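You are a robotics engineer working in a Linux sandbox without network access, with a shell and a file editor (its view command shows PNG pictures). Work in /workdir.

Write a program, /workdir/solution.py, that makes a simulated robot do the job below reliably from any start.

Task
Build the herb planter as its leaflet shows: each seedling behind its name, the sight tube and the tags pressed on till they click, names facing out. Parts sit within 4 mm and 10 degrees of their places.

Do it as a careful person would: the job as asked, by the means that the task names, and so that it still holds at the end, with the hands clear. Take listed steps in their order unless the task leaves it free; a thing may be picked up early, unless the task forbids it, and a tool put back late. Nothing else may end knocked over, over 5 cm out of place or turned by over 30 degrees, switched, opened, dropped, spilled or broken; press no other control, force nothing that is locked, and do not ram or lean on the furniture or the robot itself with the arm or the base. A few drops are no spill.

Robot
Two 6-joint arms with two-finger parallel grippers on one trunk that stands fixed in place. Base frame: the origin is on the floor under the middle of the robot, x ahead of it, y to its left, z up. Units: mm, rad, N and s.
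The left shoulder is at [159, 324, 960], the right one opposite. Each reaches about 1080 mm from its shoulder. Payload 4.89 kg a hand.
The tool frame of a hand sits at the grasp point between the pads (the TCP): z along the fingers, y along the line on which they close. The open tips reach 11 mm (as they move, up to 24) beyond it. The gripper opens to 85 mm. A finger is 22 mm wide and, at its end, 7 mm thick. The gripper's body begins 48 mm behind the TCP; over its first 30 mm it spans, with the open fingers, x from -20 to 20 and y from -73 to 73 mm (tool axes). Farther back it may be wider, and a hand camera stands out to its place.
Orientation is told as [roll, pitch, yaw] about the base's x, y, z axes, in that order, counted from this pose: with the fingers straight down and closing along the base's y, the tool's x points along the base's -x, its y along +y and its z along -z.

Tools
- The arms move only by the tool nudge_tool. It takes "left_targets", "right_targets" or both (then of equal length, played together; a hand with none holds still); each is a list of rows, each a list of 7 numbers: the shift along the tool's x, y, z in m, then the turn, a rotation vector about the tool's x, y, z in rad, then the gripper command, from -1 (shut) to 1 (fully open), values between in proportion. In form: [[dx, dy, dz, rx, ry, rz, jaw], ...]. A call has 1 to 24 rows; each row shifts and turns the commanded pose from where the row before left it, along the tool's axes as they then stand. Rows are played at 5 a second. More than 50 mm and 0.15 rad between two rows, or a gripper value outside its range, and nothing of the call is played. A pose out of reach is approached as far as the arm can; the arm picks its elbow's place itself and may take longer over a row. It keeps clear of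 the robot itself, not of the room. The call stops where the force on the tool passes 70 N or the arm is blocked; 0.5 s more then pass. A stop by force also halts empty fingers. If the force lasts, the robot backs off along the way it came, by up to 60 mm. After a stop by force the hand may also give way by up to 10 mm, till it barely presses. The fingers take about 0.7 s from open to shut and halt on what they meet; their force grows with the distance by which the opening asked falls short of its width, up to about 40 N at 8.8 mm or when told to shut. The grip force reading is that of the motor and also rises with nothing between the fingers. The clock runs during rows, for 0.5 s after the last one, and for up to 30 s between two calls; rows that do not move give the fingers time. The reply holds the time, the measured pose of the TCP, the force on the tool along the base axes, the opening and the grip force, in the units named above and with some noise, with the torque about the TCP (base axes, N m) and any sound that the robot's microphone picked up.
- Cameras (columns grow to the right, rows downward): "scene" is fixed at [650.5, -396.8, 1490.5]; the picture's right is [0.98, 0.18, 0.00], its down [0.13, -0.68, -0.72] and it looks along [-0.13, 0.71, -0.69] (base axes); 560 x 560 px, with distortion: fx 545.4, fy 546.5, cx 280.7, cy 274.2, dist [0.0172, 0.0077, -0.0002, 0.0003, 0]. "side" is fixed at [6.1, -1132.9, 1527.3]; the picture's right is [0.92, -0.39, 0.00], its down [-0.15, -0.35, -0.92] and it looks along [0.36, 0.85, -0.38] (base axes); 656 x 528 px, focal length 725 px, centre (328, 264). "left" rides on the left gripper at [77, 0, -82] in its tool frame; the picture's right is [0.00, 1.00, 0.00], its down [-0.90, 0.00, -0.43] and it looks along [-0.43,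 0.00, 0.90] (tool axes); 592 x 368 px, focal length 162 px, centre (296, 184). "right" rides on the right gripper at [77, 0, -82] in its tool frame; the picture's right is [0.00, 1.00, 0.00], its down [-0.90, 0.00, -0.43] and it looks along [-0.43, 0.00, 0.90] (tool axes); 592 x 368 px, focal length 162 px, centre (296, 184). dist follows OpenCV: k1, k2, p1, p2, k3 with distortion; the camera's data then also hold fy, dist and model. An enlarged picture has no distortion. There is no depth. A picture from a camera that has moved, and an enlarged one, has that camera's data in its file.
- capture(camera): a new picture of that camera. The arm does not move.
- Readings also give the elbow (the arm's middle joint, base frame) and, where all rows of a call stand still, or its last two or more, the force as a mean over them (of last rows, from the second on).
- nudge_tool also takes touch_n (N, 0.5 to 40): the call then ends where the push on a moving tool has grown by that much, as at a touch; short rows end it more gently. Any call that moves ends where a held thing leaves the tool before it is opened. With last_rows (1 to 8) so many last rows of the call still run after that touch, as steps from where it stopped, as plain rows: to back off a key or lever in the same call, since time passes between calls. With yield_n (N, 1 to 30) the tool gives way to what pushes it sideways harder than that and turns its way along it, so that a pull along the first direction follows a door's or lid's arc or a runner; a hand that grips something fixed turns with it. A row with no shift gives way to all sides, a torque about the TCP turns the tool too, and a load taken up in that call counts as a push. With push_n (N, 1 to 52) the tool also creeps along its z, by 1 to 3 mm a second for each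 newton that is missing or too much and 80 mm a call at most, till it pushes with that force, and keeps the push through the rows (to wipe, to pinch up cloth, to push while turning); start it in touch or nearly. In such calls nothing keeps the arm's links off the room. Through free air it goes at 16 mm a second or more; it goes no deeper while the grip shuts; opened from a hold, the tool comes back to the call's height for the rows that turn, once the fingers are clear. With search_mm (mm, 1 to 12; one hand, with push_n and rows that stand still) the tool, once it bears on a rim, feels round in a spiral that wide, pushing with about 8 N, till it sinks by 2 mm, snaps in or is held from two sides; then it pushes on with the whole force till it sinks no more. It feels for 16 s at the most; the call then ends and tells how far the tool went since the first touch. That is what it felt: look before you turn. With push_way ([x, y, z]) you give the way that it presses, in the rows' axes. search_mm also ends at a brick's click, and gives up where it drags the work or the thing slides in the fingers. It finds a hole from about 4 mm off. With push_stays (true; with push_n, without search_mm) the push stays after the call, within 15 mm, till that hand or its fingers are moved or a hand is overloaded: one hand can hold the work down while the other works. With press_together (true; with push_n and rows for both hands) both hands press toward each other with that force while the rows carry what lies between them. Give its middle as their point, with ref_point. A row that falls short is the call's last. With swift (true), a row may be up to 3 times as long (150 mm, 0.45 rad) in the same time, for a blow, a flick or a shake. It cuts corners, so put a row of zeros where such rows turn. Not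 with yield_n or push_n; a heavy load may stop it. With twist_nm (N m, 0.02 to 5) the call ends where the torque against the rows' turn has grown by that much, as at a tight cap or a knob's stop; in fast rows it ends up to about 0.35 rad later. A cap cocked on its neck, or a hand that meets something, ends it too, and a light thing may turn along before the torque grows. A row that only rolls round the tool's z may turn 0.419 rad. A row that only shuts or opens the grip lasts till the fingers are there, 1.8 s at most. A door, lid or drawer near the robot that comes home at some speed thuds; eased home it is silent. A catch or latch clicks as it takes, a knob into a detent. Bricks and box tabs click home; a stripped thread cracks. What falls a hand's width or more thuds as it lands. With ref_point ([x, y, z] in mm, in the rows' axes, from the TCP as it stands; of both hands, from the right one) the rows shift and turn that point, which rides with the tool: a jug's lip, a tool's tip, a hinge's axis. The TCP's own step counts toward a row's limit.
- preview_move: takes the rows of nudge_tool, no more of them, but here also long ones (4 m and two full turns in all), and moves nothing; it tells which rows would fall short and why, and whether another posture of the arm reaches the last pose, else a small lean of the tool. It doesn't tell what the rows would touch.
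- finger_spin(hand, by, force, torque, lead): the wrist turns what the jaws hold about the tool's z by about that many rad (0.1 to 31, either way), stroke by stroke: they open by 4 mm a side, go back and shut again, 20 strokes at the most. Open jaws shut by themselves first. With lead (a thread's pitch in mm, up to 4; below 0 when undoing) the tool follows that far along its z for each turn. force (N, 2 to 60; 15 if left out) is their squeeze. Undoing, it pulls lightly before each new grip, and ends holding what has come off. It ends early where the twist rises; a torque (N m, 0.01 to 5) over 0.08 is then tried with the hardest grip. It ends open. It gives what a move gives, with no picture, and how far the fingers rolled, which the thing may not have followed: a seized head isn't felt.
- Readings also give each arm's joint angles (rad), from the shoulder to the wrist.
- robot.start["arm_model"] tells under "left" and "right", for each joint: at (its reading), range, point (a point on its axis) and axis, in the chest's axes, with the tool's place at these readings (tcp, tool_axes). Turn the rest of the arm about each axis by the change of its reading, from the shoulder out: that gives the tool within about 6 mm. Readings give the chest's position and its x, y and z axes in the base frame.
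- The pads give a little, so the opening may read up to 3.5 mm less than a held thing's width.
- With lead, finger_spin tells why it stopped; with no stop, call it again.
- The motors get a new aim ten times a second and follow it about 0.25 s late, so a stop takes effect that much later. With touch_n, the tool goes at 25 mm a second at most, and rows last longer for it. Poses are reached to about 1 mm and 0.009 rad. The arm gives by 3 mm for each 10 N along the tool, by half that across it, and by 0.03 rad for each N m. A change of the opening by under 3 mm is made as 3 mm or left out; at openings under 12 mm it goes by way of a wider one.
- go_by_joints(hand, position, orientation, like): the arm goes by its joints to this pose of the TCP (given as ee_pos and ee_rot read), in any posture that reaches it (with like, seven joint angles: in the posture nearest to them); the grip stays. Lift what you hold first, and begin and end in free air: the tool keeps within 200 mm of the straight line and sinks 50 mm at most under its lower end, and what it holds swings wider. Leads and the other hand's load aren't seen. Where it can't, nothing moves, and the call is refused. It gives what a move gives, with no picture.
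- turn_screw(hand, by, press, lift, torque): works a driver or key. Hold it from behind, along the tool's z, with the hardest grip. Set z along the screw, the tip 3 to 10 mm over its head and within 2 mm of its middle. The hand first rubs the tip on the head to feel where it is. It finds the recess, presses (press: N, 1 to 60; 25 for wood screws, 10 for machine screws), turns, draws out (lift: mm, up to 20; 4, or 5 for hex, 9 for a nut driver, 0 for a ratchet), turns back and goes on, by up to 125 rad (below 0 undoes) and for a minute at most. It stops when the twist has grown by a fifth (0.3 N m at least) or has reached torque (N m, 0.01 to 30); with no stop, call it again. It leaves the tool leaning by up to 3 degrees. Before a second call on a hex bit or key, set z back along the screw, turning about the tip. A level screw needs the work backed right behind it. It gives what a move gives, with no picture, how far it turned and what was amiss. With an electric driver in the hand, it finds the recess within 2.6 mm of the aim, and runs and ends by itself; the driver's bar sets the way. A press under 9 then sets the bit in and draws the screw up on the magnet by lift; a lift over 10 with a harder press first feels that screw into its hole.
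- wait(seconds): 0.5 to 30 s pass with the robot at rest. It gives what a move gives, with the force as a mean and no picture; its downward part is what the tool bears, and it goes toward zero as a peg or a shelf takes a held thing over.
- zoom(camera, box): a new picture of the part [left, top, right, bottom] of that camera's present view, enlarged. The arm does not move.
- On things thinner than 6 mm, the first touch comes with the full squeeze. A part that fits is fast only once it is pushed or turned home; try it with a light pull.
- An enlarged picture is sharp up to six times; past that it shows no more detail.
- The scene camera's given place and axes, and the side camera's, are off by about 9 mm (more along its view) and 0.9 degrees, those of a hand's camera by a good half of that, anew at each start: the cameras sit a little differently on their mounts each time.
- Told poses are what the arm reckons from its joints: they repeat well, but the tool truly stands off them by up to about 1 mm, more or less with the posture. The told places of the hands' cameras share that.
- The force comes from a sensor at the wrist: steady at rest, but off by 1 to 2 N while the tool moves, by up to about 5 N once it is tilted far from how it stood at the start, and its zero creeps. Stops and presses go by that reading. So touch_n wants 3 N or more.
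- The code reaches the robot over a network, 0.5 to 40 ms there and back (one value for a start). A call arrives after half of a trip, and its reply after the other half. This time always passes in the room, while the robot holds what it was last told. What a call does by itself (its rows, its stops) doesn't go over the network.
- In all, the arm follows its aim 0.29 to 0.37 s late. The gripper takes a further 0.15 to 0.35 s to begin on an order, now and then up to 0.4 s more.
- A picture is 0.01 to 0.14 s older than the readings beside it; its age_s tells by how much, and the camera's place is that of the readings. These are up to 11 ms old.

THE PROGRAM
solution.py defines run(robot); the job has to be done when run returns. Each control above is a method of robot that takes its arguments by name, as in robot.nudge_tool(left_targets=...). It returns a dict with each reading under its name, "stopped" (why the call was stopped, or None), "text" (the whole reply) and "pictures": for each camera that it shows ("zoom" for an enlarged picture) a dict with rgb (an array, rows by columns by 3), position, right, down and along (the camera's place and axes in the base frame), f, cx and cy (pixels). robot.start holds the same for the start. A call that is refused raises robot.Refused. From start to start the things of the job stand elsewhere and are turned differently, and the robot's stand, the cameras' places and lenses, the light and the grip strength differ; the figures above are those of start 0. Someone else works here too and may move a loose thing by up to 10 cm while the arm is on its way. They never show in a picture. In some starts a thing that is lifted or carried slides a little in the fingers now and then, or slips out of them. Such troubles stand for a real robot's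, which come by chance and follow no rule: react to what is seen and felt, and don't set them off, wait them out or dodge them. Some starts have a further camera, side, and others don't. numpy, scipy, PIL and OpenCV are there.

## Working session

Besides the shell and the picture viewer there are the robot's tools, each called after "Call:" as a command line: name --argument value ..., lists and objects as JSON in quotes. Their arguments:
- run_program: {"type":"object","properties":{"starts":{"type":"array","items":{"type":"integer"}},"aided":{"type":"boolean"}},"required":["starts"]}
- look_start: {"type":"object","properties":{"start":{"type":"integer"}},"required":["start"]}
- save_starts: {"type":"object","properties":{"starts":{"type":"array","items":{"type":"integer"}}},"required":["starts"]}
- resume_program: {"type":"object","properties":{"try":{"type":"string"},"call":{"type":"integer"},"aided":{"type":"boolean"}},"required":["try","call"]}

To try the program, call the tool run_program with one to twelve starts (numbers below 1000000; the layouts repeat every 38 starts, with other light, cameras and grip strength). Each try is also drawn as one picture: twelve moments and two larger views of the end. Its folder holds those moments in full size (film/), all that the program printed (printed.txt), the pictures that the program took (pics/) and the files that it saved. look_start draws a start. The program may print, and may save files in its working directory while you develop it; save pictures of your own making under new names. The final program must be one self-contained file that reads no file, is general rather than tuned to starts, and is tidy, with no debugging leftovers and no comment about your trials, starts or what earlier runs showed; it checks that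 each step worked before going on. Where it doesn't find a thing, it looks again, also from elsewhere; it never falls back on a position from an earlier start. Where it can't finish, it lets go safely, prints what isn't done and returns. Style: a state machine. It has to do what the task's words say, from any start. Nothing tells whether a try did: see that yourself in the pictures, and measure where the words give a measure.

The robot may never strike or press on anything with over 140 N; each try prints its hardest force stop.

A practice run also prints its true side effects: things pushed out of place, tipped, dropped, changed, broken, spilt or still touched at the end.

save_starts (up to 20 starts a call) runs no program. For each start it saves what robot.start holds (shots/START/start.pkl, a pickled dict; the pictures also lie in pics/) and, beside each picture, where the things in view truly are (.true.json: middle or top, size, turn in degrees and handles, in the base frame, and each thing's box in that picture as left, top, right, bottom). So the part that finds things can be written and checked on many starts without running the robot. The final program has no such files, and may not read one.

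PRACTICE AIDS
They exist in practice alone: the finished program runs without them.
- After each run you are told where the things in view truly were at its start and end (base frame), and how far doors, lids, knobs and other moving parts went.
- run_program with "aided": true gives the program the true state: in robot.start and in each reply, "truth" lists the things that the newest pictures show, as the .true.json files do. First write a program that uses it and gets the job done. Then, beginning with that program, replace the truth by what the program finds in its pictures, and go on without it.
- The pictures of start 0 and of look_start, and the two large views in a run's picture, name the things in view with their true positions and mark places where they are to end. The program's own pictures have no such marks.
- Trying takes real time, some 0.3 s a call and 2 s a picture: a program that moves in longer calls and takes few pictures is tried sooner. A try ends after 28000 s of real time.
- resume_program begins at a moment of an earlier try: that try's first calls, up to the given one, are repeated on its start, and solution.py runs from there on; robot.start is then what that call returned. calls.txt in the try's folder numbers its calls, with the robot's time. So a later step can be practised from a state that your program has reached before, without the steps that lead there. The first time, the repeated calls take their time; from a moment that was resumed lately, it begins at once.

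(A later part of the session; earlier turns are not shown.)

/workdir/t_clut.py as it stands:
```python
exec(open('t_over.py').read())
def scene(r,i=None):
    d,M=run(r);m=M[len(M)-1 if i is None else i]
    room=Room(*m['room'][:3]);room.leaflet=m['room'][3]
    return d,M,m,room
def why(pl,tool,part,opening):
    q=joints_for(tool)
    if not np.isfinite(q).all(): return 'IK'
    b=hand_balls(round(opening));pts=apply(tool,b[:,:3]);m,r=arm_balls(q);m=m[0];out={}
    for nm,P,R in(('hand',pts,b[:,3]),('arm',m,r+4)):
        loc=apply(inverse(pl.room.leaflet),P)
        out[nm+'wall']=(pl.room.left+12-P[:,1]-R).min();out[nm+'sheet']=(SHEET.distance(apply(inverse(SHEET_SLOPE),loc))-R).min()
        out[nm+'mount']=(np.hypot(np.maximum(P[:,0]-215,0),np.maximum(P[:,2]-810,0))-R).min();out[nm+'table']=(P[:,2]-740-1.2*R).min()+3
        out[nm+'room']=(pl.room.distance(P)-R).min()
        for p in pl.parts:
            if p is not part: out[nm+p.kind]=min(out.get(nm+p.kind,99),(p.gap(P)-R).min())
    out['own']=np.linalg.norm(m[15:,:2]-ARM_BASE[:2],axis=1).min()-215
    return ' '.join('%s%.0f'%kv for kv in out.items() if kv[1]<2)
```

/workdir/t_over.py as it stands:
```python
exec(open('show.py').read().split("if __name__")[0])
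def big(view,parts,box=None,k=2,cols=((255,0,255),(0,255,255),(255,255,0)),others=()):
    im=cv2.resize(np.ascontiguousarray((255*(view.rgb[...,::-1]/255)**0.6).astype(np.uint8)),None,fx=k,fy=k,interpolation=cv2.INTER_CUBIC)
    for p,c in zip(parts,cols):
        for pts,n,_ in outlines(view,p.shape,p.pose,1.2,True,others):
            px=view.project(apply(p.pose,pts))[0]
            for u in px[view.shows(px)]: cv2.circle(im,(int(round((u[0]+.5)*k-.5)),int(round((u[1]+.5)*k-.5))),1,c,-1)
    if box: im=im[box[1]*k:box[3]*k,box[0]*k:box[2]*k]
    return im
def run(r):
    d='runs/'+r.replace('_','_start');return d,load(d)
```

```bash
cd /workdir && cat src/f_plan.py
```

```text
# ------------------------------------------------------------------ planning

FLOOR, DECK_FOOT, DECK_TOP = 7.8, 58.0, 71.3     # heights in the planter


class Step:
    """One part to fit: its seat in the trough's frame, and the step whose part takes it, if the trough doesn't."""

    def __init__(self, kind, seat, entry, guide=None, catch=3.0):
        self.kind, self.seat, self.guide = kind, shift(*seat), guide
        self.lead = entry - seat[2]     # how far over the seat its foot must be to come in from the side
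        self.catch = catch              # if it stops higher than this over the seat, it has missed the way in
        self.clicks = kind in TAGS + ("tube",)


def leaflet_steps():
    rod_top = FLOOR + 84.5
    wicks = [Step("wick", (x, 0, FLOOR), 25) for x in STATIONS]
    deck = Step("deck", (0, 0, DECK_FOOT), rod_top)
    pots = [Step("pot", (x, 0, DECK_TOP - 39.1), DECK_TOP, deck) for x in STATIONS]
    seedlings = [Step(herb, (x, 0, DECK_TOP - 35), DECK_TOP + 10.6, pot) for herb, x, pot in zip(HERBS, STATIONS, pots)]
    tags = [Step(tag, (x, SHELF_PEGS, 8), 20, catch=9) for tag, x in zip(TAGS, STATIONS)]
    return [*wicks, Step("float", (GAUGE, 0, FLOOR), 14), deck, Step("tube", (GAUGE, 0, DECK_TOP), rod_top, deck, 7),
            *pots, *seedlings, *tags]


STEPS = leaflet_steps()


class Grip:
    """How the fingers take a kind of part."""

    def __init__(self, width, tips, turns=None, lean=26, lying_at=0, lying_width=None, length=None):
        self.width, self.tips = width, tips     # of the standing part; tips is their height on it
        self.turns = turns                      # of the closing line from the part's y; None for any
        self.lean = rad(lean)                   # the most that the hand may lean to fit the part
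        self.lying_at = lying_at                # where along a lying part the tips go
        self.lying_width = lying_width or width
        self.length = length                    # if a lying part can be taken by its ends


GRIPS = {
    "wick": Grip(21.8, 13, lying_at=18, length=24.9),
    "float": Grip(6.6, 62, lying_at=18, lying_width=26),
    "deck": Grip(61.8, 7, turns=(0, np.pi), lean=1),
    "tube": Grip(26.4, 14, lean=18, lying_at=27, length=45.8),
    "pot": Grip(51.8, 41.5, lean=32, lying_at=44, length=49.7),
    **{herb: Grip(35.6, 47.5, lying_at=38) for herb in HERBS},
    **{tag: Grip(49, 21, turns=(np.pi / 2, -np.pi / 2), lean=32, lying_at=22) for tag in TAGS},
}
LEANS = rad([0, 8, -8, 16, -16, 23, -23, 30, -30, 37, -37, 45, -45, 55, -55])
TILTS = rad([0, 12, 22, 30, 38, 45, 52, 58, 64])
RISES = np.array([0.0, 10, 25, 45, 75])
AMPLE = 8.0                 # more room than this makes no pose better


def standing_grasp(grip, turn, lean):
    """The tool's pose in the frame of a standing part."""
    pivot = grip.tips + 8 * np.cos(lean) + 11 * abs(np.sin(lean))
    return shift(z=pivot) @ spin(z=turn) @ TOOL_DOWN @ spin(y=lean) @ shift(z=8 - tip_reach(grip.width))


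def lying_grasp(grip, pose, level, quarter, tilt, side):
    """The tool's pose in the frame of a lying part, and the width between the fingers.

    The hand leans back toward the part's top end, or so many quarter turns from there, with the camera on
    its upper side or, where side is -1, on its lower one."""
    width, along = (grip.length, grip.length / 2) if quarter % 2 else (grip.lying_width, grip.lying_at)
    corner = 11 * min(1, tilt / rad(25))
    spot = apply(pose, (0, 0, along))
    spot[2] = max(level + 1.3, spot[2] - 11) + (11 - corner) * np.sin(tilt)
    turned = spin(z=heading(side * pose[:3, 2]) + quarter * np.pi / 2) @ TOOL_DOWN @ spin(y=side * tilt)
    return inverse(pose) @ shift(*spot) @ turned @ shift(corner * side, 0, -tip_reach(width)), width


def raised(poses, heights):
    """Each pose at each height above itself, as an array of poses by heights."""
    lifted = np.repeat(np.reshape(poses, (-1, 1, 4, 4)), len(heights), 1)
    lifted[..., 2, 3] += heights
    return lifted


class Move:
    """How one part is picked up and where it is put; a move that isn't final only sets it down better."""

    def __init__(self, part, grasp, width, lean):
        self.part, self.grasp, self.width, self.lean = part, grasp, width, lean
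        self.merit, self.final = -np.inf, False
        self.opening = self.origin = self.goal = None


class Planner:
    def __init__(self, room, parts):
        self.room, self.parts = room, parts

    def gaps(self, points, radii, skip=None):
        """The least distance of each row of balls from the room and the parts."""
        flat, reach = points.reshape(-1, 3), np.tile(radii, len(points))
        gaps = np.minimum(self.room.distance(flat) - reach, 25)
        for part in self.parts:
            near = np.abs(flat - part.middle).max(1) - reach < part.shape.extent + 25
            if part is not skip and near.any():
                gaps[near] = np.minimum(gaps[near], part.gap(flat[near]) - reach[near])
        gaps[flat[:, 2] - 1.2 * reach < self.room.level + 0.3] = -5
        return gaps.reshape(len(points), -1).min(1)

    def clearance(self, tools, opening, part=None, held=None):
        """How much room the arm has at each tool pose; a part with a pose in the hand counts as carried."""
        joints = joints_for(tools)
        result = np.full(len(joints), -99.0)
        good = np.isfinite(joints[:, 0])
        if good.any():
            balls = hand_balls(round(opening))
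            if held is not None:
                skin = apply(held, part.shape.skin)
                balls = np.vstack([balls, np.c_[skin, np.zeros(len(skin))]])
            poses = np.reshape(tools, (-1, 4, 4))[good]
            points = balls[:, :3] @ poses[:, :3, :3].transpose(0, 2, 1) + poses[:, None, :3, 3]
            middles, radii = arm_balls(joints[good])
            own = np.linalg.norm(middles[:, 15:, :2] - ARM_BASE[:2], axis=2).min(1) - 215
            result[good] = np.min([self.gaps(points, balls[:, 3], part), self.gaps(middles, radii + 4, part), own], 0)
        return result.reshape(np.shape(tools)[:-2])

    def room_to_land(self, tools, part, width, opening):
        """The clearance for coming straight down to each tool pose and working the fingers there."""
        result = self.clearance(tools, width, part)
        good = result > 0
        if good.any():
            above = self.clearance(raised(tools[good], RISES), opening, part).min(1)
            result[good] = np.minimum(result[good], above)
        return np.minimum(result, AMPLE)

    def picks(self, part, roll):
        """The best way to pick a part up for each kind of hold, the best first."""
        grip = GRIPS[part.kind]
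        if part.upright:
            holds = [[Move(part, standing_grasp(grip, turn, lean), grip.width, abs(lean)) for turn in turns]
                     for lean in (LEANS if grip.lean > 0.1 else LEANS[:1])
                     for turns in ([[turn] for turn in grip.turns] if grip.turns else [np.arange(24) * np.pi / 12])]
        else:
            holds = [[Move(part, *lying_grasp(grip, part.pose, self.room.level, quarter, tilt, side), tilt / 4)]
                     for quarter in range(0, 4, 1 if grip.length else 2) for tilt in TILTS for side in (1, -1)]
        for width in {hold[0].width for hold in holds}:
            moves = [move for hold in holds for move in hold if move.width == width]
            for spare, cost in ((22, 0.0), (13, 1.5), (7, 4.0)):
                tools = np.array([part.pose @ move.grasp for move in moves])
                opening = min(width + spare, FULL_OPENING)
                gaps = self.room_to_land(tools, part, width, opening)
                for move, gap, twist in zip(moves, gaps, joints_for(tools)[:, 5] - roll):
                    merit = gap - cost - 9 * move.lean - 0.5 * abs(twist)
                    if gap > 0.5 and merit > move.merit:
                        move.merit, move.opening = merit, opening
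                moves = [move for move, gap in zip(moves, gaps) if -10 < gap < AMPLE]
                if not moves:
                    break
        best = [max(hold, key=lambda move: move.merit) for hold in holds]
        return sorted((move for move in best if move.opening), key=lambda move: -move.merit)

    def free_spots(self, part):
        """Open places on the table, the roomiest first."""
        xs, ys = self.room.front + np.arange(80, 300, 15), self.room.left - np.arange(170, 560, 15)
        spots = np.array([(x, y, self.room.level + 10) for x in xs if x > 440 for y in ys])
        room = np.min([other.distance(spots) for other in self.parts if other is not part], 0)
        merits = np.minimum(room, 90) - 0.03 * np.linalg.norm(spots - part.middle, axis=1)
        kept = []
        for index in np.argsort(-merits):
            spot = spots[index, :2]
            if room[index] > part.shape.solid[:, :2].max() + 15 and all(np.hypot(*spot - s) > 60 for s in kept):
                kept.append(spot)
        return kept[:4]

    def staging(self, part, upright):
        """Poses on free spots from which the part can be taken further, and the room there is for that."""
        grip = GRIPS[part.kind]
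        if not upright:
            rest = shift(*-part.middle[:2]) @ part.pose
            grasp, width = lying_grasp(grip, part.pose, self.room.level, 0, rad(52), 1)
        else:
            rest, width = shift(z=self.room.level), grip.width
            grasp = standing_grasp(grip, *((-np.pi / 2, rad(23)) if part.kind in TAGS else (0, 0)))
        poses = np.array([shift(*spot) @ spin(z=turn) @ rest for spot in self.free_spots(part)
                          for turn in np.arange(12) * np.pi / 6]).reshape(-1, 4, 4)
        room = self.room_to_land(poses @ grasp, part, width, width + 13) if len(poses) else np.zeros(0)
        if upright and part.shape.round:
            room = np.repeat(room.reshape(-1, 12).max(1), 12)
        return poses[room > 1], room[room > 1] - AMPLE

    def best_goal(self, move, goals, merits=0.0):
        """Which of some goals suits a move's hold best, as (merit, goal)."""
        tools = goals @ move.grasp
        room = self.room_to_land(tools, move.part, move.width, move.width + 6)
        merits = np.where(room > 0.3, merits + room - 0.8 * np.nan_to_num(np.abs(joints_for(tools)[:, 5])), -np.inf)
        return merits.max(), goals[merits.argmax()]

    def move(self, part, seat, roll):
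        """The move that brings a part to its seat, if it has one, or else to a free spot; or None."""
        picks = self.picks(part, roll)
        for stage in ("seat", "upright", "lying")[seat is None:]:
            if stage == "seat":
                choices = [move for move in picks if part.upright and move.lean < GRIPS[part.kind].lean]
            else:
                goals, merits = self.staging(part, stage == "upright")
                choices = [move for move in picks if len(goals) and (goals[0] @ move.grasp)[2, 2] < -0.3]
            best, best_merit = None, -np.inf
            for move in choices:
                if move.merit + AMPLE < best_merit + 1:
                    break
                if stage == "seat":
                    turns = np.arange(12) * np.pi / 6 - heading(move.grasp[:3, 1]) if part.shape.round else [0]
                    goals, merits = np.array([seat @ spin(z=turn) for turn in turns]), 0.0
                merit, move.goal = self.best_goal(move, goals, merits)
                if move.merit + merit > best_merit:
                    best, best_merit = move, move.merit + merit
            if best:
                best.final = stage == "seat"
                return best
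        return None

    def make_room(self, part, seat, roll, loose):
        """A move that takes away a loose part which is in another's way; or None."""
        for other in sorted(loose, key=lambda other: np.linalg.norm(other.middle - part.middle))[1:4]:
            if Planner(self.room, [p for p in self.parts if p is not other]).move(part, seat, roll):
                move = self.move(other, None, roll)
                if move:
                    return move
        return None

    def route(self, start, goal, opening, part=None, held=None):
        """Tool poses, a row apart, that lead from one pose to another clear of everything; or None."""
        below = hand_balls(round(opening))[:, :3]
        if held is not None:
            below = np.vstack([below, apply(held, part.shape.skin)])
        skip = part if held is not None else None
        ends = joints_for([start, goal])
        if not np.isfinite(ends).all():
            return None

        def ways():
            if np.linalg.norm((goal - start)[:2, 3]) < 30:
                yield arm_frames(swing_between(*ends))[0]
            for by_hub, height in ((False, 118), (False, 155), (True, 155), (True, 220)):
                tops = [shift(z=max(0, self.room.level + height - apply(end, below)[:, 2].min())) @ end
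                        for end in (start, goal)]
                stops = list(joints_for(tops))
                if by_hub:
                    hub = shift(self.room.front + 190, self.room.left - 330, self.room.level + height + 70)
                    middle = joints_for(hub @ TOOL_DOWN)[0]
                    stops[1:1] = [np.r_[middle[:5], stop[5]] for stop in stops]
                if np.isfinite(stops).all():
                    swings = [arm_frames(swing_between(a, b))[0] for a, b in zip(stops, stops[1:])]
                    yield np.concatenate([line_between(start, tops[0], 30), *swings, line_between(tops[1], goal, 30)])

        needed = min(12, self.clearance(np.array([start, goal]), opening, skip, held).min() - 1)
        best = (min(needed, 0), None)
        for poses in ways():
            between = [line_between(a, b, 20)[0] for a, b in zip(poses, poses[1:])]
            gap = self.clearance(np.array([*poses, *between]), opening, skip, held).min()
            if gap >= needed:
                return list(poses)
            if gap > best[0]:
                best = (gap, list(poses))
        return best[1]
```

```bash
cd /workdir && cat src/g_job.py
```

```text
# ------------------------------------------------------------------- the job

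TABLE_HEIGHT = 740.0
PARKED = shift(350, -450, 1150) @ TOOL_DOWN
OVERVIEWS = [shift(480, 300, 1150), shift(560, 220, 1200), shift(420, 160, 1220)]
WIDE_BOX = [127, 0, 465, 210]       # the part of the hand's picture that lies clear of the fingers
HOVER = 75.0
MOST_SETBACKS = 7


class Setback(Exception):
    """A step didn't go as it should."""


class Job:
    """The state machine. Each state is a method that returns the next one."""

    def __init__(self, robot):
        self.robot, self.arm, self.camera = robot, Arm(robot), Camera()
        self.room = self.planner = self.trough = None
        self.parts = []         # every part whose place is known
        self.seated = {}        # the part in the planter for each step done
        self.move = None        # the move under way
        self.held = None        # the pose of its part in the tool's frame
        self.setbacks = 0

    def run(self):
        state = self.park
        while state:
            try:
                state = state()
            except (Setback, self.robot.Refused) as reason:
                self.report(f"setback in {state.__name__}: {reason}")
                self.setbacks += 1
                state = self.recover if self.setbacks <= MOST_SETBACKS else self.give_up

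    def report(self, text):
        print(f"{self.arm.reading['time']:.0f} s: {text}")

    # --- what is known

    @property
    def todo(self):
        return [step for step in STEPS if step not in self.seated]

    @property
    def step(self):
        return self.todo[0]

    @property
    def planter(self):
        return [self.trough, *self.seated.values()]

    @property
    def loose(self):
        return [part for part in self.parts if part not in self.planter]

    @property
    def missing(self):
        return {kind: count - sum(part.kind == kind for part in self.parts) for kind, count in KIT.items()}

    def planter_moved(self, measured, before):
        """Carries the rest of the planter along with one of its parts."""
        for part in self.planter:
            if part is not measured:
                part.pose = measured.pose @ inverse(before) @ part.pose

    # --- looking and moving

    def picture(self, box=None):
        self.arm.rest()
        if box is None:
            return View(self.robot.capture(camera="left")["pictures"]["left"], self.camera, self.arm.width)
        return View(self.robot.zoom(camera="left", box=box)["pictures"]["zoom"], self.camera, self.arm.width)

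    def close_up(self, points, margin):
        """An enlarged picture of some points and so many mm round them."""
        local = apply(inverse(self.arm.tool() @ CAMERA_IN_TOOL @ self.camera.mount), np.atleast_2d(points))
        scale = CAMERA_FOCUS / np.maximum(local[:, 2:], 20)
        pixels = local[:, :2] * scale + CAMERA_SIZE / 2
        low, high = (np.clip(edge, 0, CAMERA_SIZE) for edge in
                     ((pixels - margin * scale).min(0), (pixels + margin * scale).max(0)))
        half = CAMERA_SIZE / 2 * np.clip(((high - low) / CAMERA_SIZE).max(), 0.18, 0.95)
        middle = np.clip((low + high) / 2, half, CAMERA_SIZE - half)
        return self.picture([int(round(value)) for value in (*(middle - half), *(middle + half))])

    def travel(self, goal):
        """Goes to a tool pose along a clear way."""
        part = self.move.part if self.held is not None else None
        poses = self.planner.route(self.arm.tool(), goal, self.arm.opening or self.arm.width, part, self.held)
        if poses is None:
            raise Setback("no clear way")
        stopped = self.arm.play(poses)
        if stopped:
            raise Setback(stopped)
        self.arm.settle(goal)

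    def lower(self, goal, force, step=4.0):
        """Goes straight to a pose unless it touches something; tells whether it did."""
        return self.arm.line(goal, step, touch_n=force) is not None

    def rise(self, height, step=15.0):
        self.arm.line(shift(z=height) @ self.arm.tool(), step)

    def view_from(self, x, y, height, yaw=0.0, tilt=0.0):
        """A picture from a place over the table, or from as near it as the arm can safely get."""
        spots = np.linspace((x, y), (self.room.front + 200, self.room.left - 380), 20)
        poses = np.array([shift(*spot, self.room.level + height) @ spin(z=yaw) @ TOOL_DOWN @ spin(y=tilt) for spot in spots])
        self.travel(poses[np.argmax(self.planner.clearance(poses, self.arm.opening) > 12)])
        return self.picture(WIDE_BOX)

    def sweep(self, yaw=0.0):
        """Pictures that cover the kit's part of the table."""
        spots = [(205, 200), (205, 410), (205, 620), (385, 620), (385, 410), (385, 200)]
        return [self.view_from(self.room.front + x, self.room.left - y, 250, yaw) for x, y in spots]

    # --- states: getting to know the place

    def park(self):
        if self.arm.line(PARKED, 45, "right"):
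            raise Setback("the right arm can't get out of the way")
        return self.find_table

    def find_table(self):
        for pose in OVERVIEWS:
            self.arm.line(pose @ TOOL_DOWN, 45)
            self.overview = self.picture()
            self.room = find_table(self.overview, TABLE_HEIGHT)
            if self.room:
                self.planner = Planner(self.room, self.parts)
                return self.survey
        raise Setback("the table isn't in sight")

    def survey(self):
        views = self.sweep(0.25 * (self.setbacks % 3 - 1) if self.setbacks else 0.0)
        trough, deck = (find_board(views, self.room, kind) for kind in ("trough", "deck"))
        if not (trough and deck):
            raise Setback("the trough or the deck isn't in sight")
        x, y = (trough.middle + deck.middle)[:2] / 2
        y = min(y, self.room.left - 290)
        around = [self.view_from(x, y, 175, yaw) for yaw in (2.2, 0.75, -0.75, -2.2)]
        around.append(self.view_from(x - 20, y, 190, 0, -0.5))
        level, share = calibrate(around + views, self.camera, [trough, deck], self.room.level)
        room = find_table(self.overview, level)
        if share < 0.45 or not room or not find_leaflet([self.overview, *views], room):
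            raise Setback("the pictures don't agree")
        self.room = self.planner.room = room
        self.trough = trough
        self.parts[:] = filter(None, [trough, find_board(views, room, "deck")])
        self.parts += find_parts(views, room, self.missing, self.parts)
        self.report(f"found {len(self.parts)} parts")
        return self.search if any(self.missing.values()) else self.choose

    def search(self):
        """Looks the table over again for the parts that aren't where they were."""
        self.arm.grip(FULL_OPENING)
        for yaw in (0.0, 0.6, -0.6):
            views = self.sweep(yaw)
            self.find_planter(views)
            self.parts[:] = self.planter + [part for part in self.loose if track(views, part, self.parts, 4, 4)]
            if self.missing["deck"]:
                self.parts += filter(None, [find_board(views, self.room, "deck")])
            self.parts += find_parts(views, self.room, self.missing, self.parts)
            if any(part.kind == self.step.kind for part in self.loose):
                return self.choose
        raise Setback(f"no {self.step.kind} in sight")

    def find_planter(self, views):
        before = self.trough.pose
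        if not track(views, self.trough, self.planter, 8, 3):
            turns = [turn_about(self.trough, before, 0, 0, 0, rad(a)) for a in range(-30, 31, 3)]
            self.trough.pose = search(views, self.trough.shape, turns, grid(120, 5), 5.0)[1]
            self.planter_moved(self.trough, before)
            before = self.trough.pose
            if not track(views, self.trough, self.planter, 8, 3):
                raise Setback("the planter isn't in sight")
        self.planter_moved(self.trough, before)

    # --- states: one move

    def plan(self, parts):
        """The best move for one of some parts; if need be one that makes room, or goes low beside the other kit."""
        seat, roll = self.trough.pose @ self.step.seat, self.arm.joints[5]
        for self.room.headroom in (78.0, 30.0):
            moves = [self.planner.move(part, seat, roll) for part in parts]
            if not any(moves):
                moves = [self.planner.make_room(part, seat, roll, self.loose) for part in parts]
            if any(moves):
                return max(filter(None, moves), key=lambda move: move.merit + 20 * move.final)
        raise Setback(f"no way to take the {self.step.kind}")

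    def choose(self):
        if not self.todo:
            return self.inspect
        parts = [part for part in self.loose if part.kind == self.step.kind]
        if not parts:
            return self.search
        self.move = self.plan(parts)
        return self.approach

    def approach(self):
        """Hovers over the part and makes sure that it lies as planned."""
        part = self.move.part
        self.arm.opening = self.move.opening
        self.travel(shift(z=HOVER) @ part.pose @ self.move.grasp)
        before = part.pose
        view = self.close_up(apply(part.pose, part.shape.solid), 22)
        if not track([view], part, self.parts):
            self.parts.remove(part)
            raise Setback(f"the {part.kind} isn't where it was")
        if self.faces_away(view, part) or np.abs(apply(part.pose, part.shape.solid) - apply(before, part.shape.solid)).max() > 4:
            return self.choose
        return self.grasp

    def faces_away(self, view, part):
        """Turns a standing tag's frame round if its name is on the other face than was thought."""
        if part.kind in TAGS and part.upright:
            face, print_share = lettering(view, part)
            if print_share is not None and (print_share > 0.04) != (face < 0):
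                part.pose = part.pose @ spin(z=np.pi)
                return True
        return False

    def grasp(self):
        arm, move, part = self.arm, self.move, self.move.part
        grasp = part.pose @ move.grasp
        if self.lower(shift(z=3) @ grasp, 5, 8):
            raise Setback("the fingers met something on their way down")
        if not track([self.close_up(apply(part.pose, part.shape.solid), 10)], part, self.parts, 3, 4):
            raise Setback(f"the {part.kind} isn't between the fingers")
        move.origin = part.pose
        arm.settle(part.pose @ move.grasp)
        arm.grip(self.squeeze)
        if abs(arm.width - move.width) > 5:
            raise Setback(f"the fingers closed to {arm.width:.0f} mm")
        held = inverse(arm.tool()) @ part.pose
        self.held = shift(y=-apply(held, part.shape.middle)[1]) @ held
        self.rise(HOVER)
        if not self.check_hold():
            raise Setback(f"the {part.kind} didn't come along")
        return self.carry

    @property
    def squeeze(self):
        """The opening to ask for: felt must keep its hole round."""
        return self.move.width - 2.5 if self.move.part.kind == "wick" else 0.0

    def check_hold(self):
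        """Looks how the part sits in the fingers; tells whether it was seen there."""
        part = self.move.part
        if abs(self.arm.width - self.move.width) > 5:
            raise Setback(f"the {part.kind} slipped out")
        view = self.close_up(apply(self.arm.tool() @ self.held, part.shape.solid), 12)
        held = in_hand(view, part, self.held, self.parts)
        self.held = self.held if held is None else held
        part.pose = self.arm.tool() @ self.held
        return held is not None

    def tool_for(self, goal):
        """The tool's pose that puts the held part at a goal."""
        if self.move.part.shape.round and goal[2, 2] > 0.9:
            goal = goal @ spin(z=heading(self.move.grasp[:3, 1]) - heading(inverse(self.held)[:3, 1]))
        return goal @ inverse(self.held)

    def carry(self):
        """Brings the part over its goal; the deck stays to one side, where it doesn't hide the trough."""
        move = self.move
        hover = shift(z=28 + self.step.lead * move.final) @ self.tool_for(move.goal)
        if move.final and move.part.kind == "deck":
            across = self.trough.pose[:3, 1]
            hover = shift(*-75 * np.sign(across[0]) * across) @ hover
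        self.travel(hover)
        if not self.check_hold():
            raise Setback(f"the {move.part.kind} isn't seen in the fingers")
        return self.aim if move.final else self.set_down

    def set_down(self):
        move = self.move
        goal = self.tool_for(move.goal)
        if not self.lower(shift(z=-10) @ goal, 3, 3):
            raise Setback("the table wasn't felt")
        self.let_go()
        move.part.pose = move.goal
        return self.choose

    def let_go(self):
        """Opens the fingers as far as there is room, and lifts them off."""
        move, tool = self.move, self.arm.tool()[None]
        openings = [min(move.width + spare, FULL_OPENING) for spare in (24, 14, 9)]
        roomy = [opening for opening in openings if self.planner.room_to_land(tool, move.part, opening, opening)[0] > 1.5]
        self.arm.grip(roomy[0] if roomy else move.width + 6)
        self.held = None
        self.rise(HOVER)

    def aim(self):
        """Measures the part that takes this one, from close above it."""
        move, step = self.move, self.step
        guide = self.seated.get(step.guide, self.trough)
        before = guide.pose
        entry = apply(self.trough.pose @ step.seat, (0, 0, step.lead))
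        view = self.close_up(*((apply(before, guide.shape.solid), 8) if step.kind == "deck" else (entry, 60)))
        if not track([view], guide, self.parts, 6, 2):
            raise Setback("the planter isn't where it was")
        self.planter_moved(guide, before)
        move.goal = guide.pose @ inverse(before) @ move.goal
        return self.insert

    @property
    def proud(self):
        """How far the held part's foot stands over its seat."""
        return (self.arm.tool() @ self.held)[2, 3] - self.move.goal[2, 3]

    def press(self, force, **options):
        """Presses straight down; tells whether a click was heard."""
        tool = self.arm.tool()
        self.arm.play([tool] * 4, push_n=force, push_way=(-UP @ tool[:3, :3]).tolist(), **options)
        return self.arm.clicked

    def insert(self):
        arm, step = self.arm, self.step
        goal = self.tool_for(self.move.goal)
        arm.line(shift(z=step.lead + 5) @ goal, 10)
        arm.settle(shift(z=step.lead + 5) @ goal)
        self.lower(shift(z=-5) @ goal, 4, 2.5)
        clicked = arm.clicked
        if self.proud > step.catch:
            clicked = self.press(30 if step.clicks else 10, search_mm=3)
        if step.clicks and not clicked and self.proud < step.catch:
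            clicked = self.press(34)
        if self.proud > 3 or (step.clicks and not clicked):
            self.rise(step.lead + 28 - self.proud, 8)
            raise Setback(f"the {step.kind} didn't go home")
        return self.release

    def release(self):
        move, part = self.move, self.move.part
        self.let_go()
        part.pose = move.goal
        view = self.close_up(apply(part.pose, part.shape.solid), 25)
        if not track([view], part, self.parts, 3, 3, 3) or np.abs(part.pose - move.goal)[:3, 3].max() > 3.5:
            self.parts.remove(part)
            raise Setback(f"the {part.kind} isn't seen in its place")
        part.pose = move.goal
        self.seated[self.step] = part
        self.report(f"the {part.kind} is in place")
        self.setbacks = 0
        return self.choose

    # --- states: setbacks and the end

    def recover(self):
        if self.trough is None:
            return self.survey if self.room else self.find_table
        if self.held is not None:
            self.arm.grip(0)
            if self.arm.width > 3:
                self.arm.grip(self.squeeze)
                if self.setbacks % 3 == 0 or self.move.part.score < SEEN:
                    self.move.goal, self.move.final = self.move.origin, False
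                    self.travel(shift(z=35) @ self.tool_for(self.move.goal))
                    return self.set_down
                return self.carry
            self.parts.remove(self.move.part)
            self.held = None
        self.arm.grip(self.move.opening if self.move else FULL_OPENING)
        self.rise(max(0, self.room.level + 160 - self.arm.tool()[2, 3]))
        return self.search

    def inspect(self):
        return self.finish

    def finish(self):
        self.rise(80)
        self.report("the planter is built")

    def give_up(self):
        self.report("not done: " + ", ".join(step.kind for step in self.todo))


def run(robot):
    Job(robot).run()
```

```bash
cd /workdir && cat dev.py truth.py t_world.py show.py lg.sh
```

```text
import pickle, time, traceback
LOG=None
def P(*a): print(*a,file=LOG,flush=True)
class Spy:
    """records everything that the robot returns"""
    def __init__(s,robot): s.r=robot;s.start=robot.start;s.Refused=robot.Refused;s.truth=[];s.n=0;s.pics=0;s.job=None;s.meta=[]
    def __getattr__(s,name):
        f=getattr(s.r,name)
        def call(**kw):
            r=f(**kw);s.n+=1
            if name in('capture','zoom'):
                s.truth=r.get('truth') or [];p=list(r['pictures'].values())[-1] if name=='capture' else r['pictures']['zoom'];j=s.job
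                cv2.imwrite('p%03d.png'%s.pics,p['rgb'][...,::-1])
                s.meta.append(dict(pic={k:v for k,v in p.items() if k!='rgb'},width=j.arm.width,truth=s.truth,call=s.n,state=j.now,mount=j.camera.mount,white=j.camera.white,
                    parts=[(q.kind,q.pose) for q in j.parts],held=j.held,tool=j.arm.tool(),room=j.room and (j.room.front,j.room.left,j.room.level,j.room.leaflet),
                    part=j.parts.index(j.move.part) if j.move and j.move.part in j.parts else None,seated={STEPS.index(k):j.parts.index(q) for k,q in j.seated.items()}))
                s.pics+=1
            elif name=='nudge_tool':
                ex=[l for l in r['text'].split('\n') if l.startswith(('heard','the left','the right'))]
                if r['stopped'] or ex or 'push_n' in kw:
                    st=(r['stopped'] or '').replace('the force on the tool changed by as much as was asked','TOUCH').split(': ',1)[-1].split('; the comm')[0]
                    j=s.job;z=''
                    if j.held is not None and j.move.goal is not None:
                        T=shift(*r['left_ee_pos']);T[:3,:3]=Rotation.from_euler('xyz',r['left_ee_rot']).as_matrix()
                        z='off %s'%((T@TOOL_DOWN@j.held)[:3,3]-j.move.goal[:3,3]).round(1)
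                    P('     #%d'%s.n,{k:v for k,v in kw.items() if k in('touch_n','push_n','search_mm')},st,ex,z,'F',r['left_contact_force'],'w',r['left_opening'])
            return r
        return call
def err(spy,part):
    c=[true_part(t) for t in spy.truth if kind_of(t['name'])==part.kind]
    if not c: return 'no truth'
    q=min(c,key=lambda q:np.linalg.norm(q.middle-part.middle));s='err %s'%(part.middle-q.middle).round(1)
    if not part.shape.round or not part.upright: s+=' a%.1f'%np.degrees(angle_between(part.pose[:3,0 if part.upright else 2],q.pose[:3,0 if part.upright else 2]))
    return s
_track,_in_hand,_lettering=track,in_hand,lettering
def track(views,part,others,*a,**k):
    b=part.middle;ok=_track(views,part,others,*a,**k)
    if len(views)==1 or not ok: P('     p%d track'%(SPY.pics-1),part.kind,'%.2f'%part.score,'moved',(part.middle-b).round(1),err(SPY,part))
    return ok
def in_hand(view,part,held,others):
    h=_in_hand(view,part,held,others)
    if h is None: P('     p%d in_hand NONE %.2f'%(SPY.pics-1,part.score),err(SPY,Part(part.kind,view.tool@held)))
    else: P('     p%d in_hand %.2f d'%(SPY.pics-1,part.score),(apply(h,part.shape.middle)-apply(held,part.shape.middle)).round(1),np.degrees(rotation_vector(h@inverse(held))).round(1),'y%.1f w%.1f'%(apply(h,part.shape.middle)[1],view.opening),err(SPY,Part(part.kind,view.tool@h)))
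    return h
def lettering(view,tag):
    r=_lettering(view,tag);P('     lettering',r);return r
class DevJob(Job):
    now='start'
    def report(s,text): P('** %.0f s'%s.arm.reading['time'],text)
    def plan(s,parts):
        m=Job.plan(s,parts);G=m.part.pose@m.grasp;D=m.goal@m.grasp
        P('  plan #%d'%SPY.n,m.part.kind,m.part.middle[:2].round(),'final' if m.final else 'stage','tilt %.0f>%.0f open %.0f merit %.1f'%(np.degrees(np.arccos(min(1,-G[2,2]))),np.degrees(np.arccos(min(1,-D[2,2]))),m.opening,m.merit));return m
def _wrap(name):
    f=getattr(Job,name)
    def g(s,*a):
        s.now=name;r=f(s,*a)
        if name=='survey':
            P('  room',s.room.front,s.room.left,'%.1f'%s.room.level,s.room.leaflet[:2,3].round(1),'%.1f'%np.degrees(heading(s.room.leaflet[:3,0])),'mount',s.camera.mount[:3,3].round(1),(100*rotation_vector(s.camera.mount)).round(2),'missing',[k for k,v in s.missing.items() if v])
        return r
    g.__name__=name;setattr(DevJob,name,g)
for _n in 'survey search approach grasp carry aim insert set_down release recover finish'.split(): _wrap(_n)
def run(robot):
    global LOG,SPY
    LOG=open('log.txt','w');SPY=Spy(robot);job=SPY.job=DevJob(SPY);t0=time.time()
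    try: job.run()
    except Exception: P(traceback.format_exc());print('CRASH')
    pickle.dump(SPY.meta,open('meta.pkl','wb'))
    print('done',len(job.seated),'real %.0f cpu %.0f'%(time.time()-t0,time.process_time()))
def kind_of(n):
    for k in ('trough','deck','wick','float','tube','pot','basil','coriander','chive'):
        if k in n: return k
    for k in ('purple','green','yellow'):
        if k in n and 'tag' in n: return k+' tag'
def true_part(t):
    k=kind_of(t['name'])
    if k is None: return None
    c=np.array(t['centre'],float);R=spin(z=rad(t['yaw']));m=SHAPES[k].middle
    if k=='trough': return Part(k,shift(*c)@R@shift(0,16.5,-32))
    if t['tilt']>45:
        if k in TAGS: return Part(k,shift(*c)@R@spin(x=rad(t['tilt']))@shift(z=-17))
        return Part(k,shift(*c)@R@spin(y=rad(t['tilt']))@shift(*-m))
    if k in TAGS or k=='deck' or True:
        h={'basil':51,'coriander':51,'chive':51,'float':42.5,'wick':12.5,'pot':25,'tube':23,'deck':11.1}.get(k,17)
        return Part(k,shift(c[0],c[1],c[2]-h)@R)
import json,os
exec(open('t_clut.py').read())
def things(n):
    T={}
    for f in glob.glob('shots/%d/pics/*.true.json'%n):
        for t in json.load(open(f))['things']: T[(t['name'],tuple(np.round(t['centre'])))]=t
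    return list(T.values())
def rooms():
    R=pickle.load(open('rooms.pkl','rb')) if os.path.exists('rooms.pkl') else {}
    if not R:
        exec(open('t_plan.py').read().split('if __name__')[0],globals())
        for n in range(38):
            S=pickle.load(open('shots/%d/start.pkl'%n,'rb'));V=[View(S['pictures'][c],Camera(),85) for c in('left','right')]
            r=find_table(V[0],740.);find_table(V[1],740.)
            if r:
                f,l=round((r.front-343)/50)*50+343,round((r.left-634)/50)*50+634;ok=find_leaflet(V,r)
                R[n]=(f,l,r.leaflet[0,3]+f-r.front,r.leaflet[1,3]+l-r.left,'est' if ok else 'guess')
        for d in glob.glob('runs/007_start*'):
            r,_=world(d);R[int(d.split('start')[1])]=(r.front,r.left,*r.leaflet[:2,3],'007')
    for d in sorted([f for f in glob.glob('runs/0*_start*/log.txt') if f>'runs/014']):
        for l in open(d):
            if l.startswith('  room'):
                w=l.replace('[',' ').replace(']',' ').split();n=int(d.split('start')[1].split('/')[0])%38
                R[n]=(float(w[1]),float(w[2]),float(w[4]),float(w[5]),rad(float(w[6])));break
    pickle.dump(R,open('rooms.pkl','wb'));return R
def layout(n,R):
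    f,l,x,y,a=R[n];room=Room(f,l,740.);room.leaflet=shift(x,y,740)@spin(z=0 if isinstance(a,str) else a)
    parts=[true_part(t) for t in things(n) if kind_of(t['name'])]
    for p in parts: p.pose=shift(z=740-apply(p.pose,p.shape.solid)[:,2].min())@p.pose
    return room,parts
if __name__=='__main__':
  R=rooms()
  for n in range(38):
    room,parts=layout(n,R);pl=Planner(room,parts);s=''
    for p in parts:
        a=p.middle[0]-room.leaflet[0,3]
        if a>-20 and p.kind!='trough': s+=' | %s behind %.0f side %.0f wall %.0f'%(p.kind,a,abs(p.middle[1]-room.leaflet[1,3])-210,room.left+16-p.middle[1])+('' if Planner(room,[q for q in parts if q.kind=='trough']).picks(p,0) else ' NONE')
    if s: print(n,R[n][4],s)
# python3 show.py RUN i j k ... [cols=3] [scale=1] [raw]: pictures with the known parts drawn
import glob,pickle,sys
for f in sorted(glob.glob('src/[a-g]_*.py')): exec(open(f).read())
exec(open('truth.py').read())
from mont import mont
def load(d):
    return pickle.load(open(d+'/meta.pkl','rb'))
def view_of(d,M,i,cam=None):
    m=M[i]
    if cam is None: cam=Camera();cam.mount=m['mount'];cam.white=m['white']
    return View({**m['pic'],'rgb':cv2.imread(d+'/p%03d.png'%i)[...,::-1]},cam,m['width'])
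def parts_of(m):
    ps=[Part(k,T) for k,T in m['parts']]
    if m['held'] is not None and m['part'] is not None: ps[m['part']].pose=m['tool']@m['held']
    return ps
def draw(view,parts,text='',sp=1.5):
    im=np.ascontiguousarray(view.rgb[...,::-1].astype(np.uint8))
    for p in parts:
        if apply(inverse(view.pose),p.middle)[2]<20: continue
        for pts,n,c in outlines(view,p.shape,p.pose,sp,True,[q for q in parts if q is not p]):
            px=view.project(apply(p.pose,pts))[0]
            for u in px[view.shows(px)]: im[int(round(u[1])),int(round(u[0]))]=(255,0,255)
    cv2.putText(im,text,(4,16),0,.55,(255,255,0),1)
    return im
if __name__=='__main__':
    d=glob.glob('runs/'+sys.argv[1]+'*')[0] if not sys.argv[1].count('_') else 'runs/'+sys.argv[1].replace('_','_start');M=load(d);o=dict(a.split('=') for a in sys.argv[2:] if '=' in a)
    ims=[]
    for i in [int(a) for a in sys.argv[2:] if a.isdigit()]:
        ps=parts_of(M[i])
        if 'raw' in sys.argv: ps=[]
        ims.append(draw(view_of(d,M,i),ps,'%d %s'%(i,M[i]['state'])))
    mont(ims,'v/a.png',int(o.get('cols',3)),float(o.get('scale',1)))
sed -e 's/\["left joints allow[^"]*"[, ]*//; s/the commanded pose now lies on the row.s line, as far along as the tool got//; s/stopped in row \([0-9]*\) (left hand): /r\1 /; s/the force on the tool changed by as much as was asked;/TOUCH/; s/| None |//; s/the commanded pose is now the measured one//; s/the left tool went since the first touch/went/' "$@"
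```

```bash
cd /workdir && ls runs | tail -12; grep -n "basil" runs/013_start*/log.txt | head -40; cat t_hand.py | head -40; cat t_clut.py | head -40
```

```text
012_start2
012_start3
012_start31
012_start7
013_start0
013_start1
013_start31
013_start4
013_start6
013_start7
013_start8
013_start9
runs/013_start0/log.txt:99:  plan #417 basil [646.  75.] final tilt 0>0 open 58 merit 8.0
runs/013_start0/log.txt:100:     p74 track basil 0.99 moved [-0.2  0.1  0. ] err [-0.3  0.9  0.1]
runs/013_start0/log.txt:101:     p75 track basil 1.00 moved [-0.  -0.1  0. ] err [-0.3  0.9  0.1]
runs/013_start0/log.txt:107:** 637 s setback in insert: the basil didn't go home
runs/013_start0/log.txt:112:     p81 track basil -0.15 moved [0. 0. 0.] err [ 1.   0.2 -0.6]
runs/013_start0/log.txt:113:** 678 s setback in release: the basil isn't seen in its place
runs/013_start0/log.txt:114:** 816 s setback in search: no basil in sight
runs/013_start0/log.txt:115:** 959 s setback in search: no basil in sight
runs/013_start0/log.txt:116:** 1102 s setback in search: no basil in sight
runs/013_start0/log.txt:117:** 1246 s setback in search: no basil in sight
runs/013_start0/log.txt:118:** 1389 s setback in search: no basil in sight
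runs/013_start0/log.txt:119:** 1532 s setback in search: no basil in sight
runs/013_start0/log.txt:120:** 1532 s not done: basil, coriander, chive, purple tag, green tag, yellow tag
runs/013_start1/log.txt:108:  plan #455 basil [600. -23.] final tilt 0>0 open 58 merit 7.8
runs/013_start1/log.txt:109:     p80 track basil 0.99 moved [0.2 0.2 0. ] err [ 0.7 -0.   0.7]
runs/013_start1/log.txt:110:     p81 track basil 1.00 moved [-0.1  0.   0. ] err [ 0.6 -0.   0.7]
runs/013_start1/log.txt:115:     p85 track basil -0.15 moved [0. 0. 0.] err [-0.  -0.1 -0. ]
runs/013_start1/log.txt:116:** 673 s setback in release: the basil isn't seen in its place
runs/013_start1/log.txt:117:** 810 s setback in search: no basil in sight
runs/013_start1/log.txt:118:** 956 s setback in search: no basil in sight
runs/013_start1/log.txt:119:** 1101 s setback in search: no basil in sight
runs/013_start1/log.txt:120:** 1244 s setback in search: no basil in sight
runs/013_start1/log.txt:121:** 1388 s setback in search: no basil in sight
runs/013_start1/log.txt:122:** 1534 s setback in search: no basil in sight
runs/013_start1/log.txt:123:** 1678 s setback in search: no basil in sight
runs/013_start1/log.txt:124:** 1678 s not done: basil, coriander, chive, purple tag, green tag, yellow tag
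runs/013_start31/log.txt:87:  plan #369 basil [677. -55.] final tilt 0>0 open 58 merit 8.0
runs/013_start31/log.txt:88:     p66 track basil 0.99 moved [-0.3  0.   0. ] err [ 0.5 -0.7  0.2]
runs/013_start31/log.txt:89:     p67 track basil 0.97 moved [0.  0.1 0. ] err [ 0.5 -0.6  0.2]
runs/013_start31/log.txt:95:** 570 s setback in insert: the basil didn't go home
runs/013_start31/log.txt:100:** 609 s setback in insert: the basil didn't go home
runs/013_start31/log.txt:105:     p75 track basil -0.15 moved [0. 0. 0.] err [ 1.9  2.  -0.5]
runs/013_start31/log.txt:106:** 650 s setback in release: the basil isn't seen in its place
runs/013_start31/log.txt:107:** 787 s setback in search: no basil in sight
runs/013_start31/log.txt:108:** 931 s setback in search: no basil in sight
runs/013_start31/log.txt:109:** 1074 s setback in search: no basil in sight
runs/013_start31/log.txt:110:** 1218 s setback in search: no basil in sight
runs/013_start31/log.txt:111:** 1363 s setback in search: no basil in sight
runs/013_start31/log.txt:112:** 1363 s not done: basil, coriander, chive, purple tag, green tag, yellow tag
runs/013_start4/log.txt:126:** 903 s not done: tube, pot, pot, pot, basil, coriander, chive, purple tag, green tag, yellow tag
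# in_hand offline: error against truth from the grasp-time prior, and from perturbed priors
exec(open('t_over.py').read())
import collections,time
rng=np.random.default_rng(0);R=collections.defaultdict(list);t0=time.time()
kinds=[a for a in sys.argv[2:] if "=" not in a];SLACK,ZS,LAM,REACH=0.5,1.5,0.05,(1.3,1.0,0.8)
for a in sys.argv[2:]:
    if "=" in a: exec(a)
for d in sorted(glob.glob('runs/%s*'%sys.argv[1])):
    M=load(d);h0=None;cnt=collections.Counter()
    for i,m in enumerate(M):
        if m['held'] is None or m['part'] is None: h0=None;continue
        if m['state']=='grasp': h0=m['held'];n=0
        if m['state'] not in('grasp','carry') or h0 is None: continue
        n+=1
        if n>2: continue
        ps=parts_of(m);p=ps[m['part']];k=p.kind
        if kinds and k.split()[-1] not in kinds: continue
        cnt[k]+=n==1
        if cnt[k]>1 and k in('wick','pot'): continue
        v=view_of(d,M,i);c=[t for t in m['truth'] if kind_of(t['name'])==k]
        if not c: continue
        t=min(c,key=lambda t:np.linalg.norm(np.array(t['centre'])-p.middle))
        def err(h):
            if h is None: return np.full(4,99.)
            T=v.tool@h;hh={'basil':51,'coriander':51,'chive':51,'float':42.5,'wick':12.5,'pot':25,'tube':23,'deck':11.1}.get(k,17)
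            return np.r_[apply(T,(0,0,hh))-t['centre'],np.degrees(np.arccos(np.clip(T[2,2],-1,1)))-t['tilt']]
        h=in_hand(v,p,h0,ps);e=err(h);sc=p.score
        piv=shift(z=tip_reach(v.opening)-8);dz=rng.uniform(2,8);a=rng.uniform(-8,8)
        hp=inverse(v.tool)@shift(z=dz)@v.tool@shift(x=rng.uniform(-1.5,1.5))@piv@spin(y=rad(a))@inverse(piv)@h0
        e2=err(in_hand(v,p,hp,ps));key=k+('' if (h0[2,2]<-0.8) else ' lying')
        R[key].append(np.r_[np.hypot(*e[:2]),abs(e[2]),abs(e[3]),np.hypot(*e2[:2]),abs(e2[2]),abs(e2[3]),sc])
        if np.abs(e[:3]).max()>2 or abs(e[3])>2.5: print('NOM',d[5:],i,key,e.round(1),'prior',err(h0).round(1),'%.2f'%sc)
        elif np.abs(e2[:3]).max()>2.5 or abs(e2[3])>3.5: print('pert',d[5:],i,key,e2.round(1),'prior',err(hp).round(1))
for k,v in R.items(): print(k,len(v),'median',np.median(v,0).round(1),'max',np.max(v,0).round(1),'minscore %.2f'%np.min(v,0)[-1])
print(time.time()-t0)
exec(open('t_over.py').read())
def scene(r,i=None):
    d,M=run(r);m=M[len(M)-1 if i is None else i]
    room=Room(*m['room'][:3]);room.leaflet=m['room'][3]
    return d,M,m,room
def why(pl,tool,part,opening):
    q=joints_for(tool)
    if not np.isfinite(q).all(): return 'IK'
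    b=hand_balls(round(opening));pts=apply(tool,b[:,:3]);m,r=arm_balls(q);m=m[0];out={}
    for nm,P,R in(('hand',pts,b[:,3]),('arm',m,r+4)):
        loc=apply(inverse(pl.room.leaflet),P)
        out[nm+'wall']=(pl.room.left+12-P[:,1]-R).min();out[nm+'sheet']=(SHEET.distance(apply(inverse(SHEET_SLOPE),loc))-R).min()
        out[nm+'mount']=(np.hypot(np.maximum(P[:,0]-215,0),np.maximum(P[:,2]-810,0))-R).min();out[nm+'table']=(P[:,2]-740-1.2*R).min()+3
        out[nm+'room']=(pl.room.distance(P)-R).min()
        for p in pl.parts:
            if p is not part: out[nm+p.kind]=min(out.get(nm+p.kind,99),(p.gap(P)-R).min())
    out['own']=np.linalg.norm(m[15:,:2]-ARM_BASE[:2],axis=1).min()-215
    return ' '.join('%s%.0f'%kv for kv in out.items() if kv[1]<2)
```

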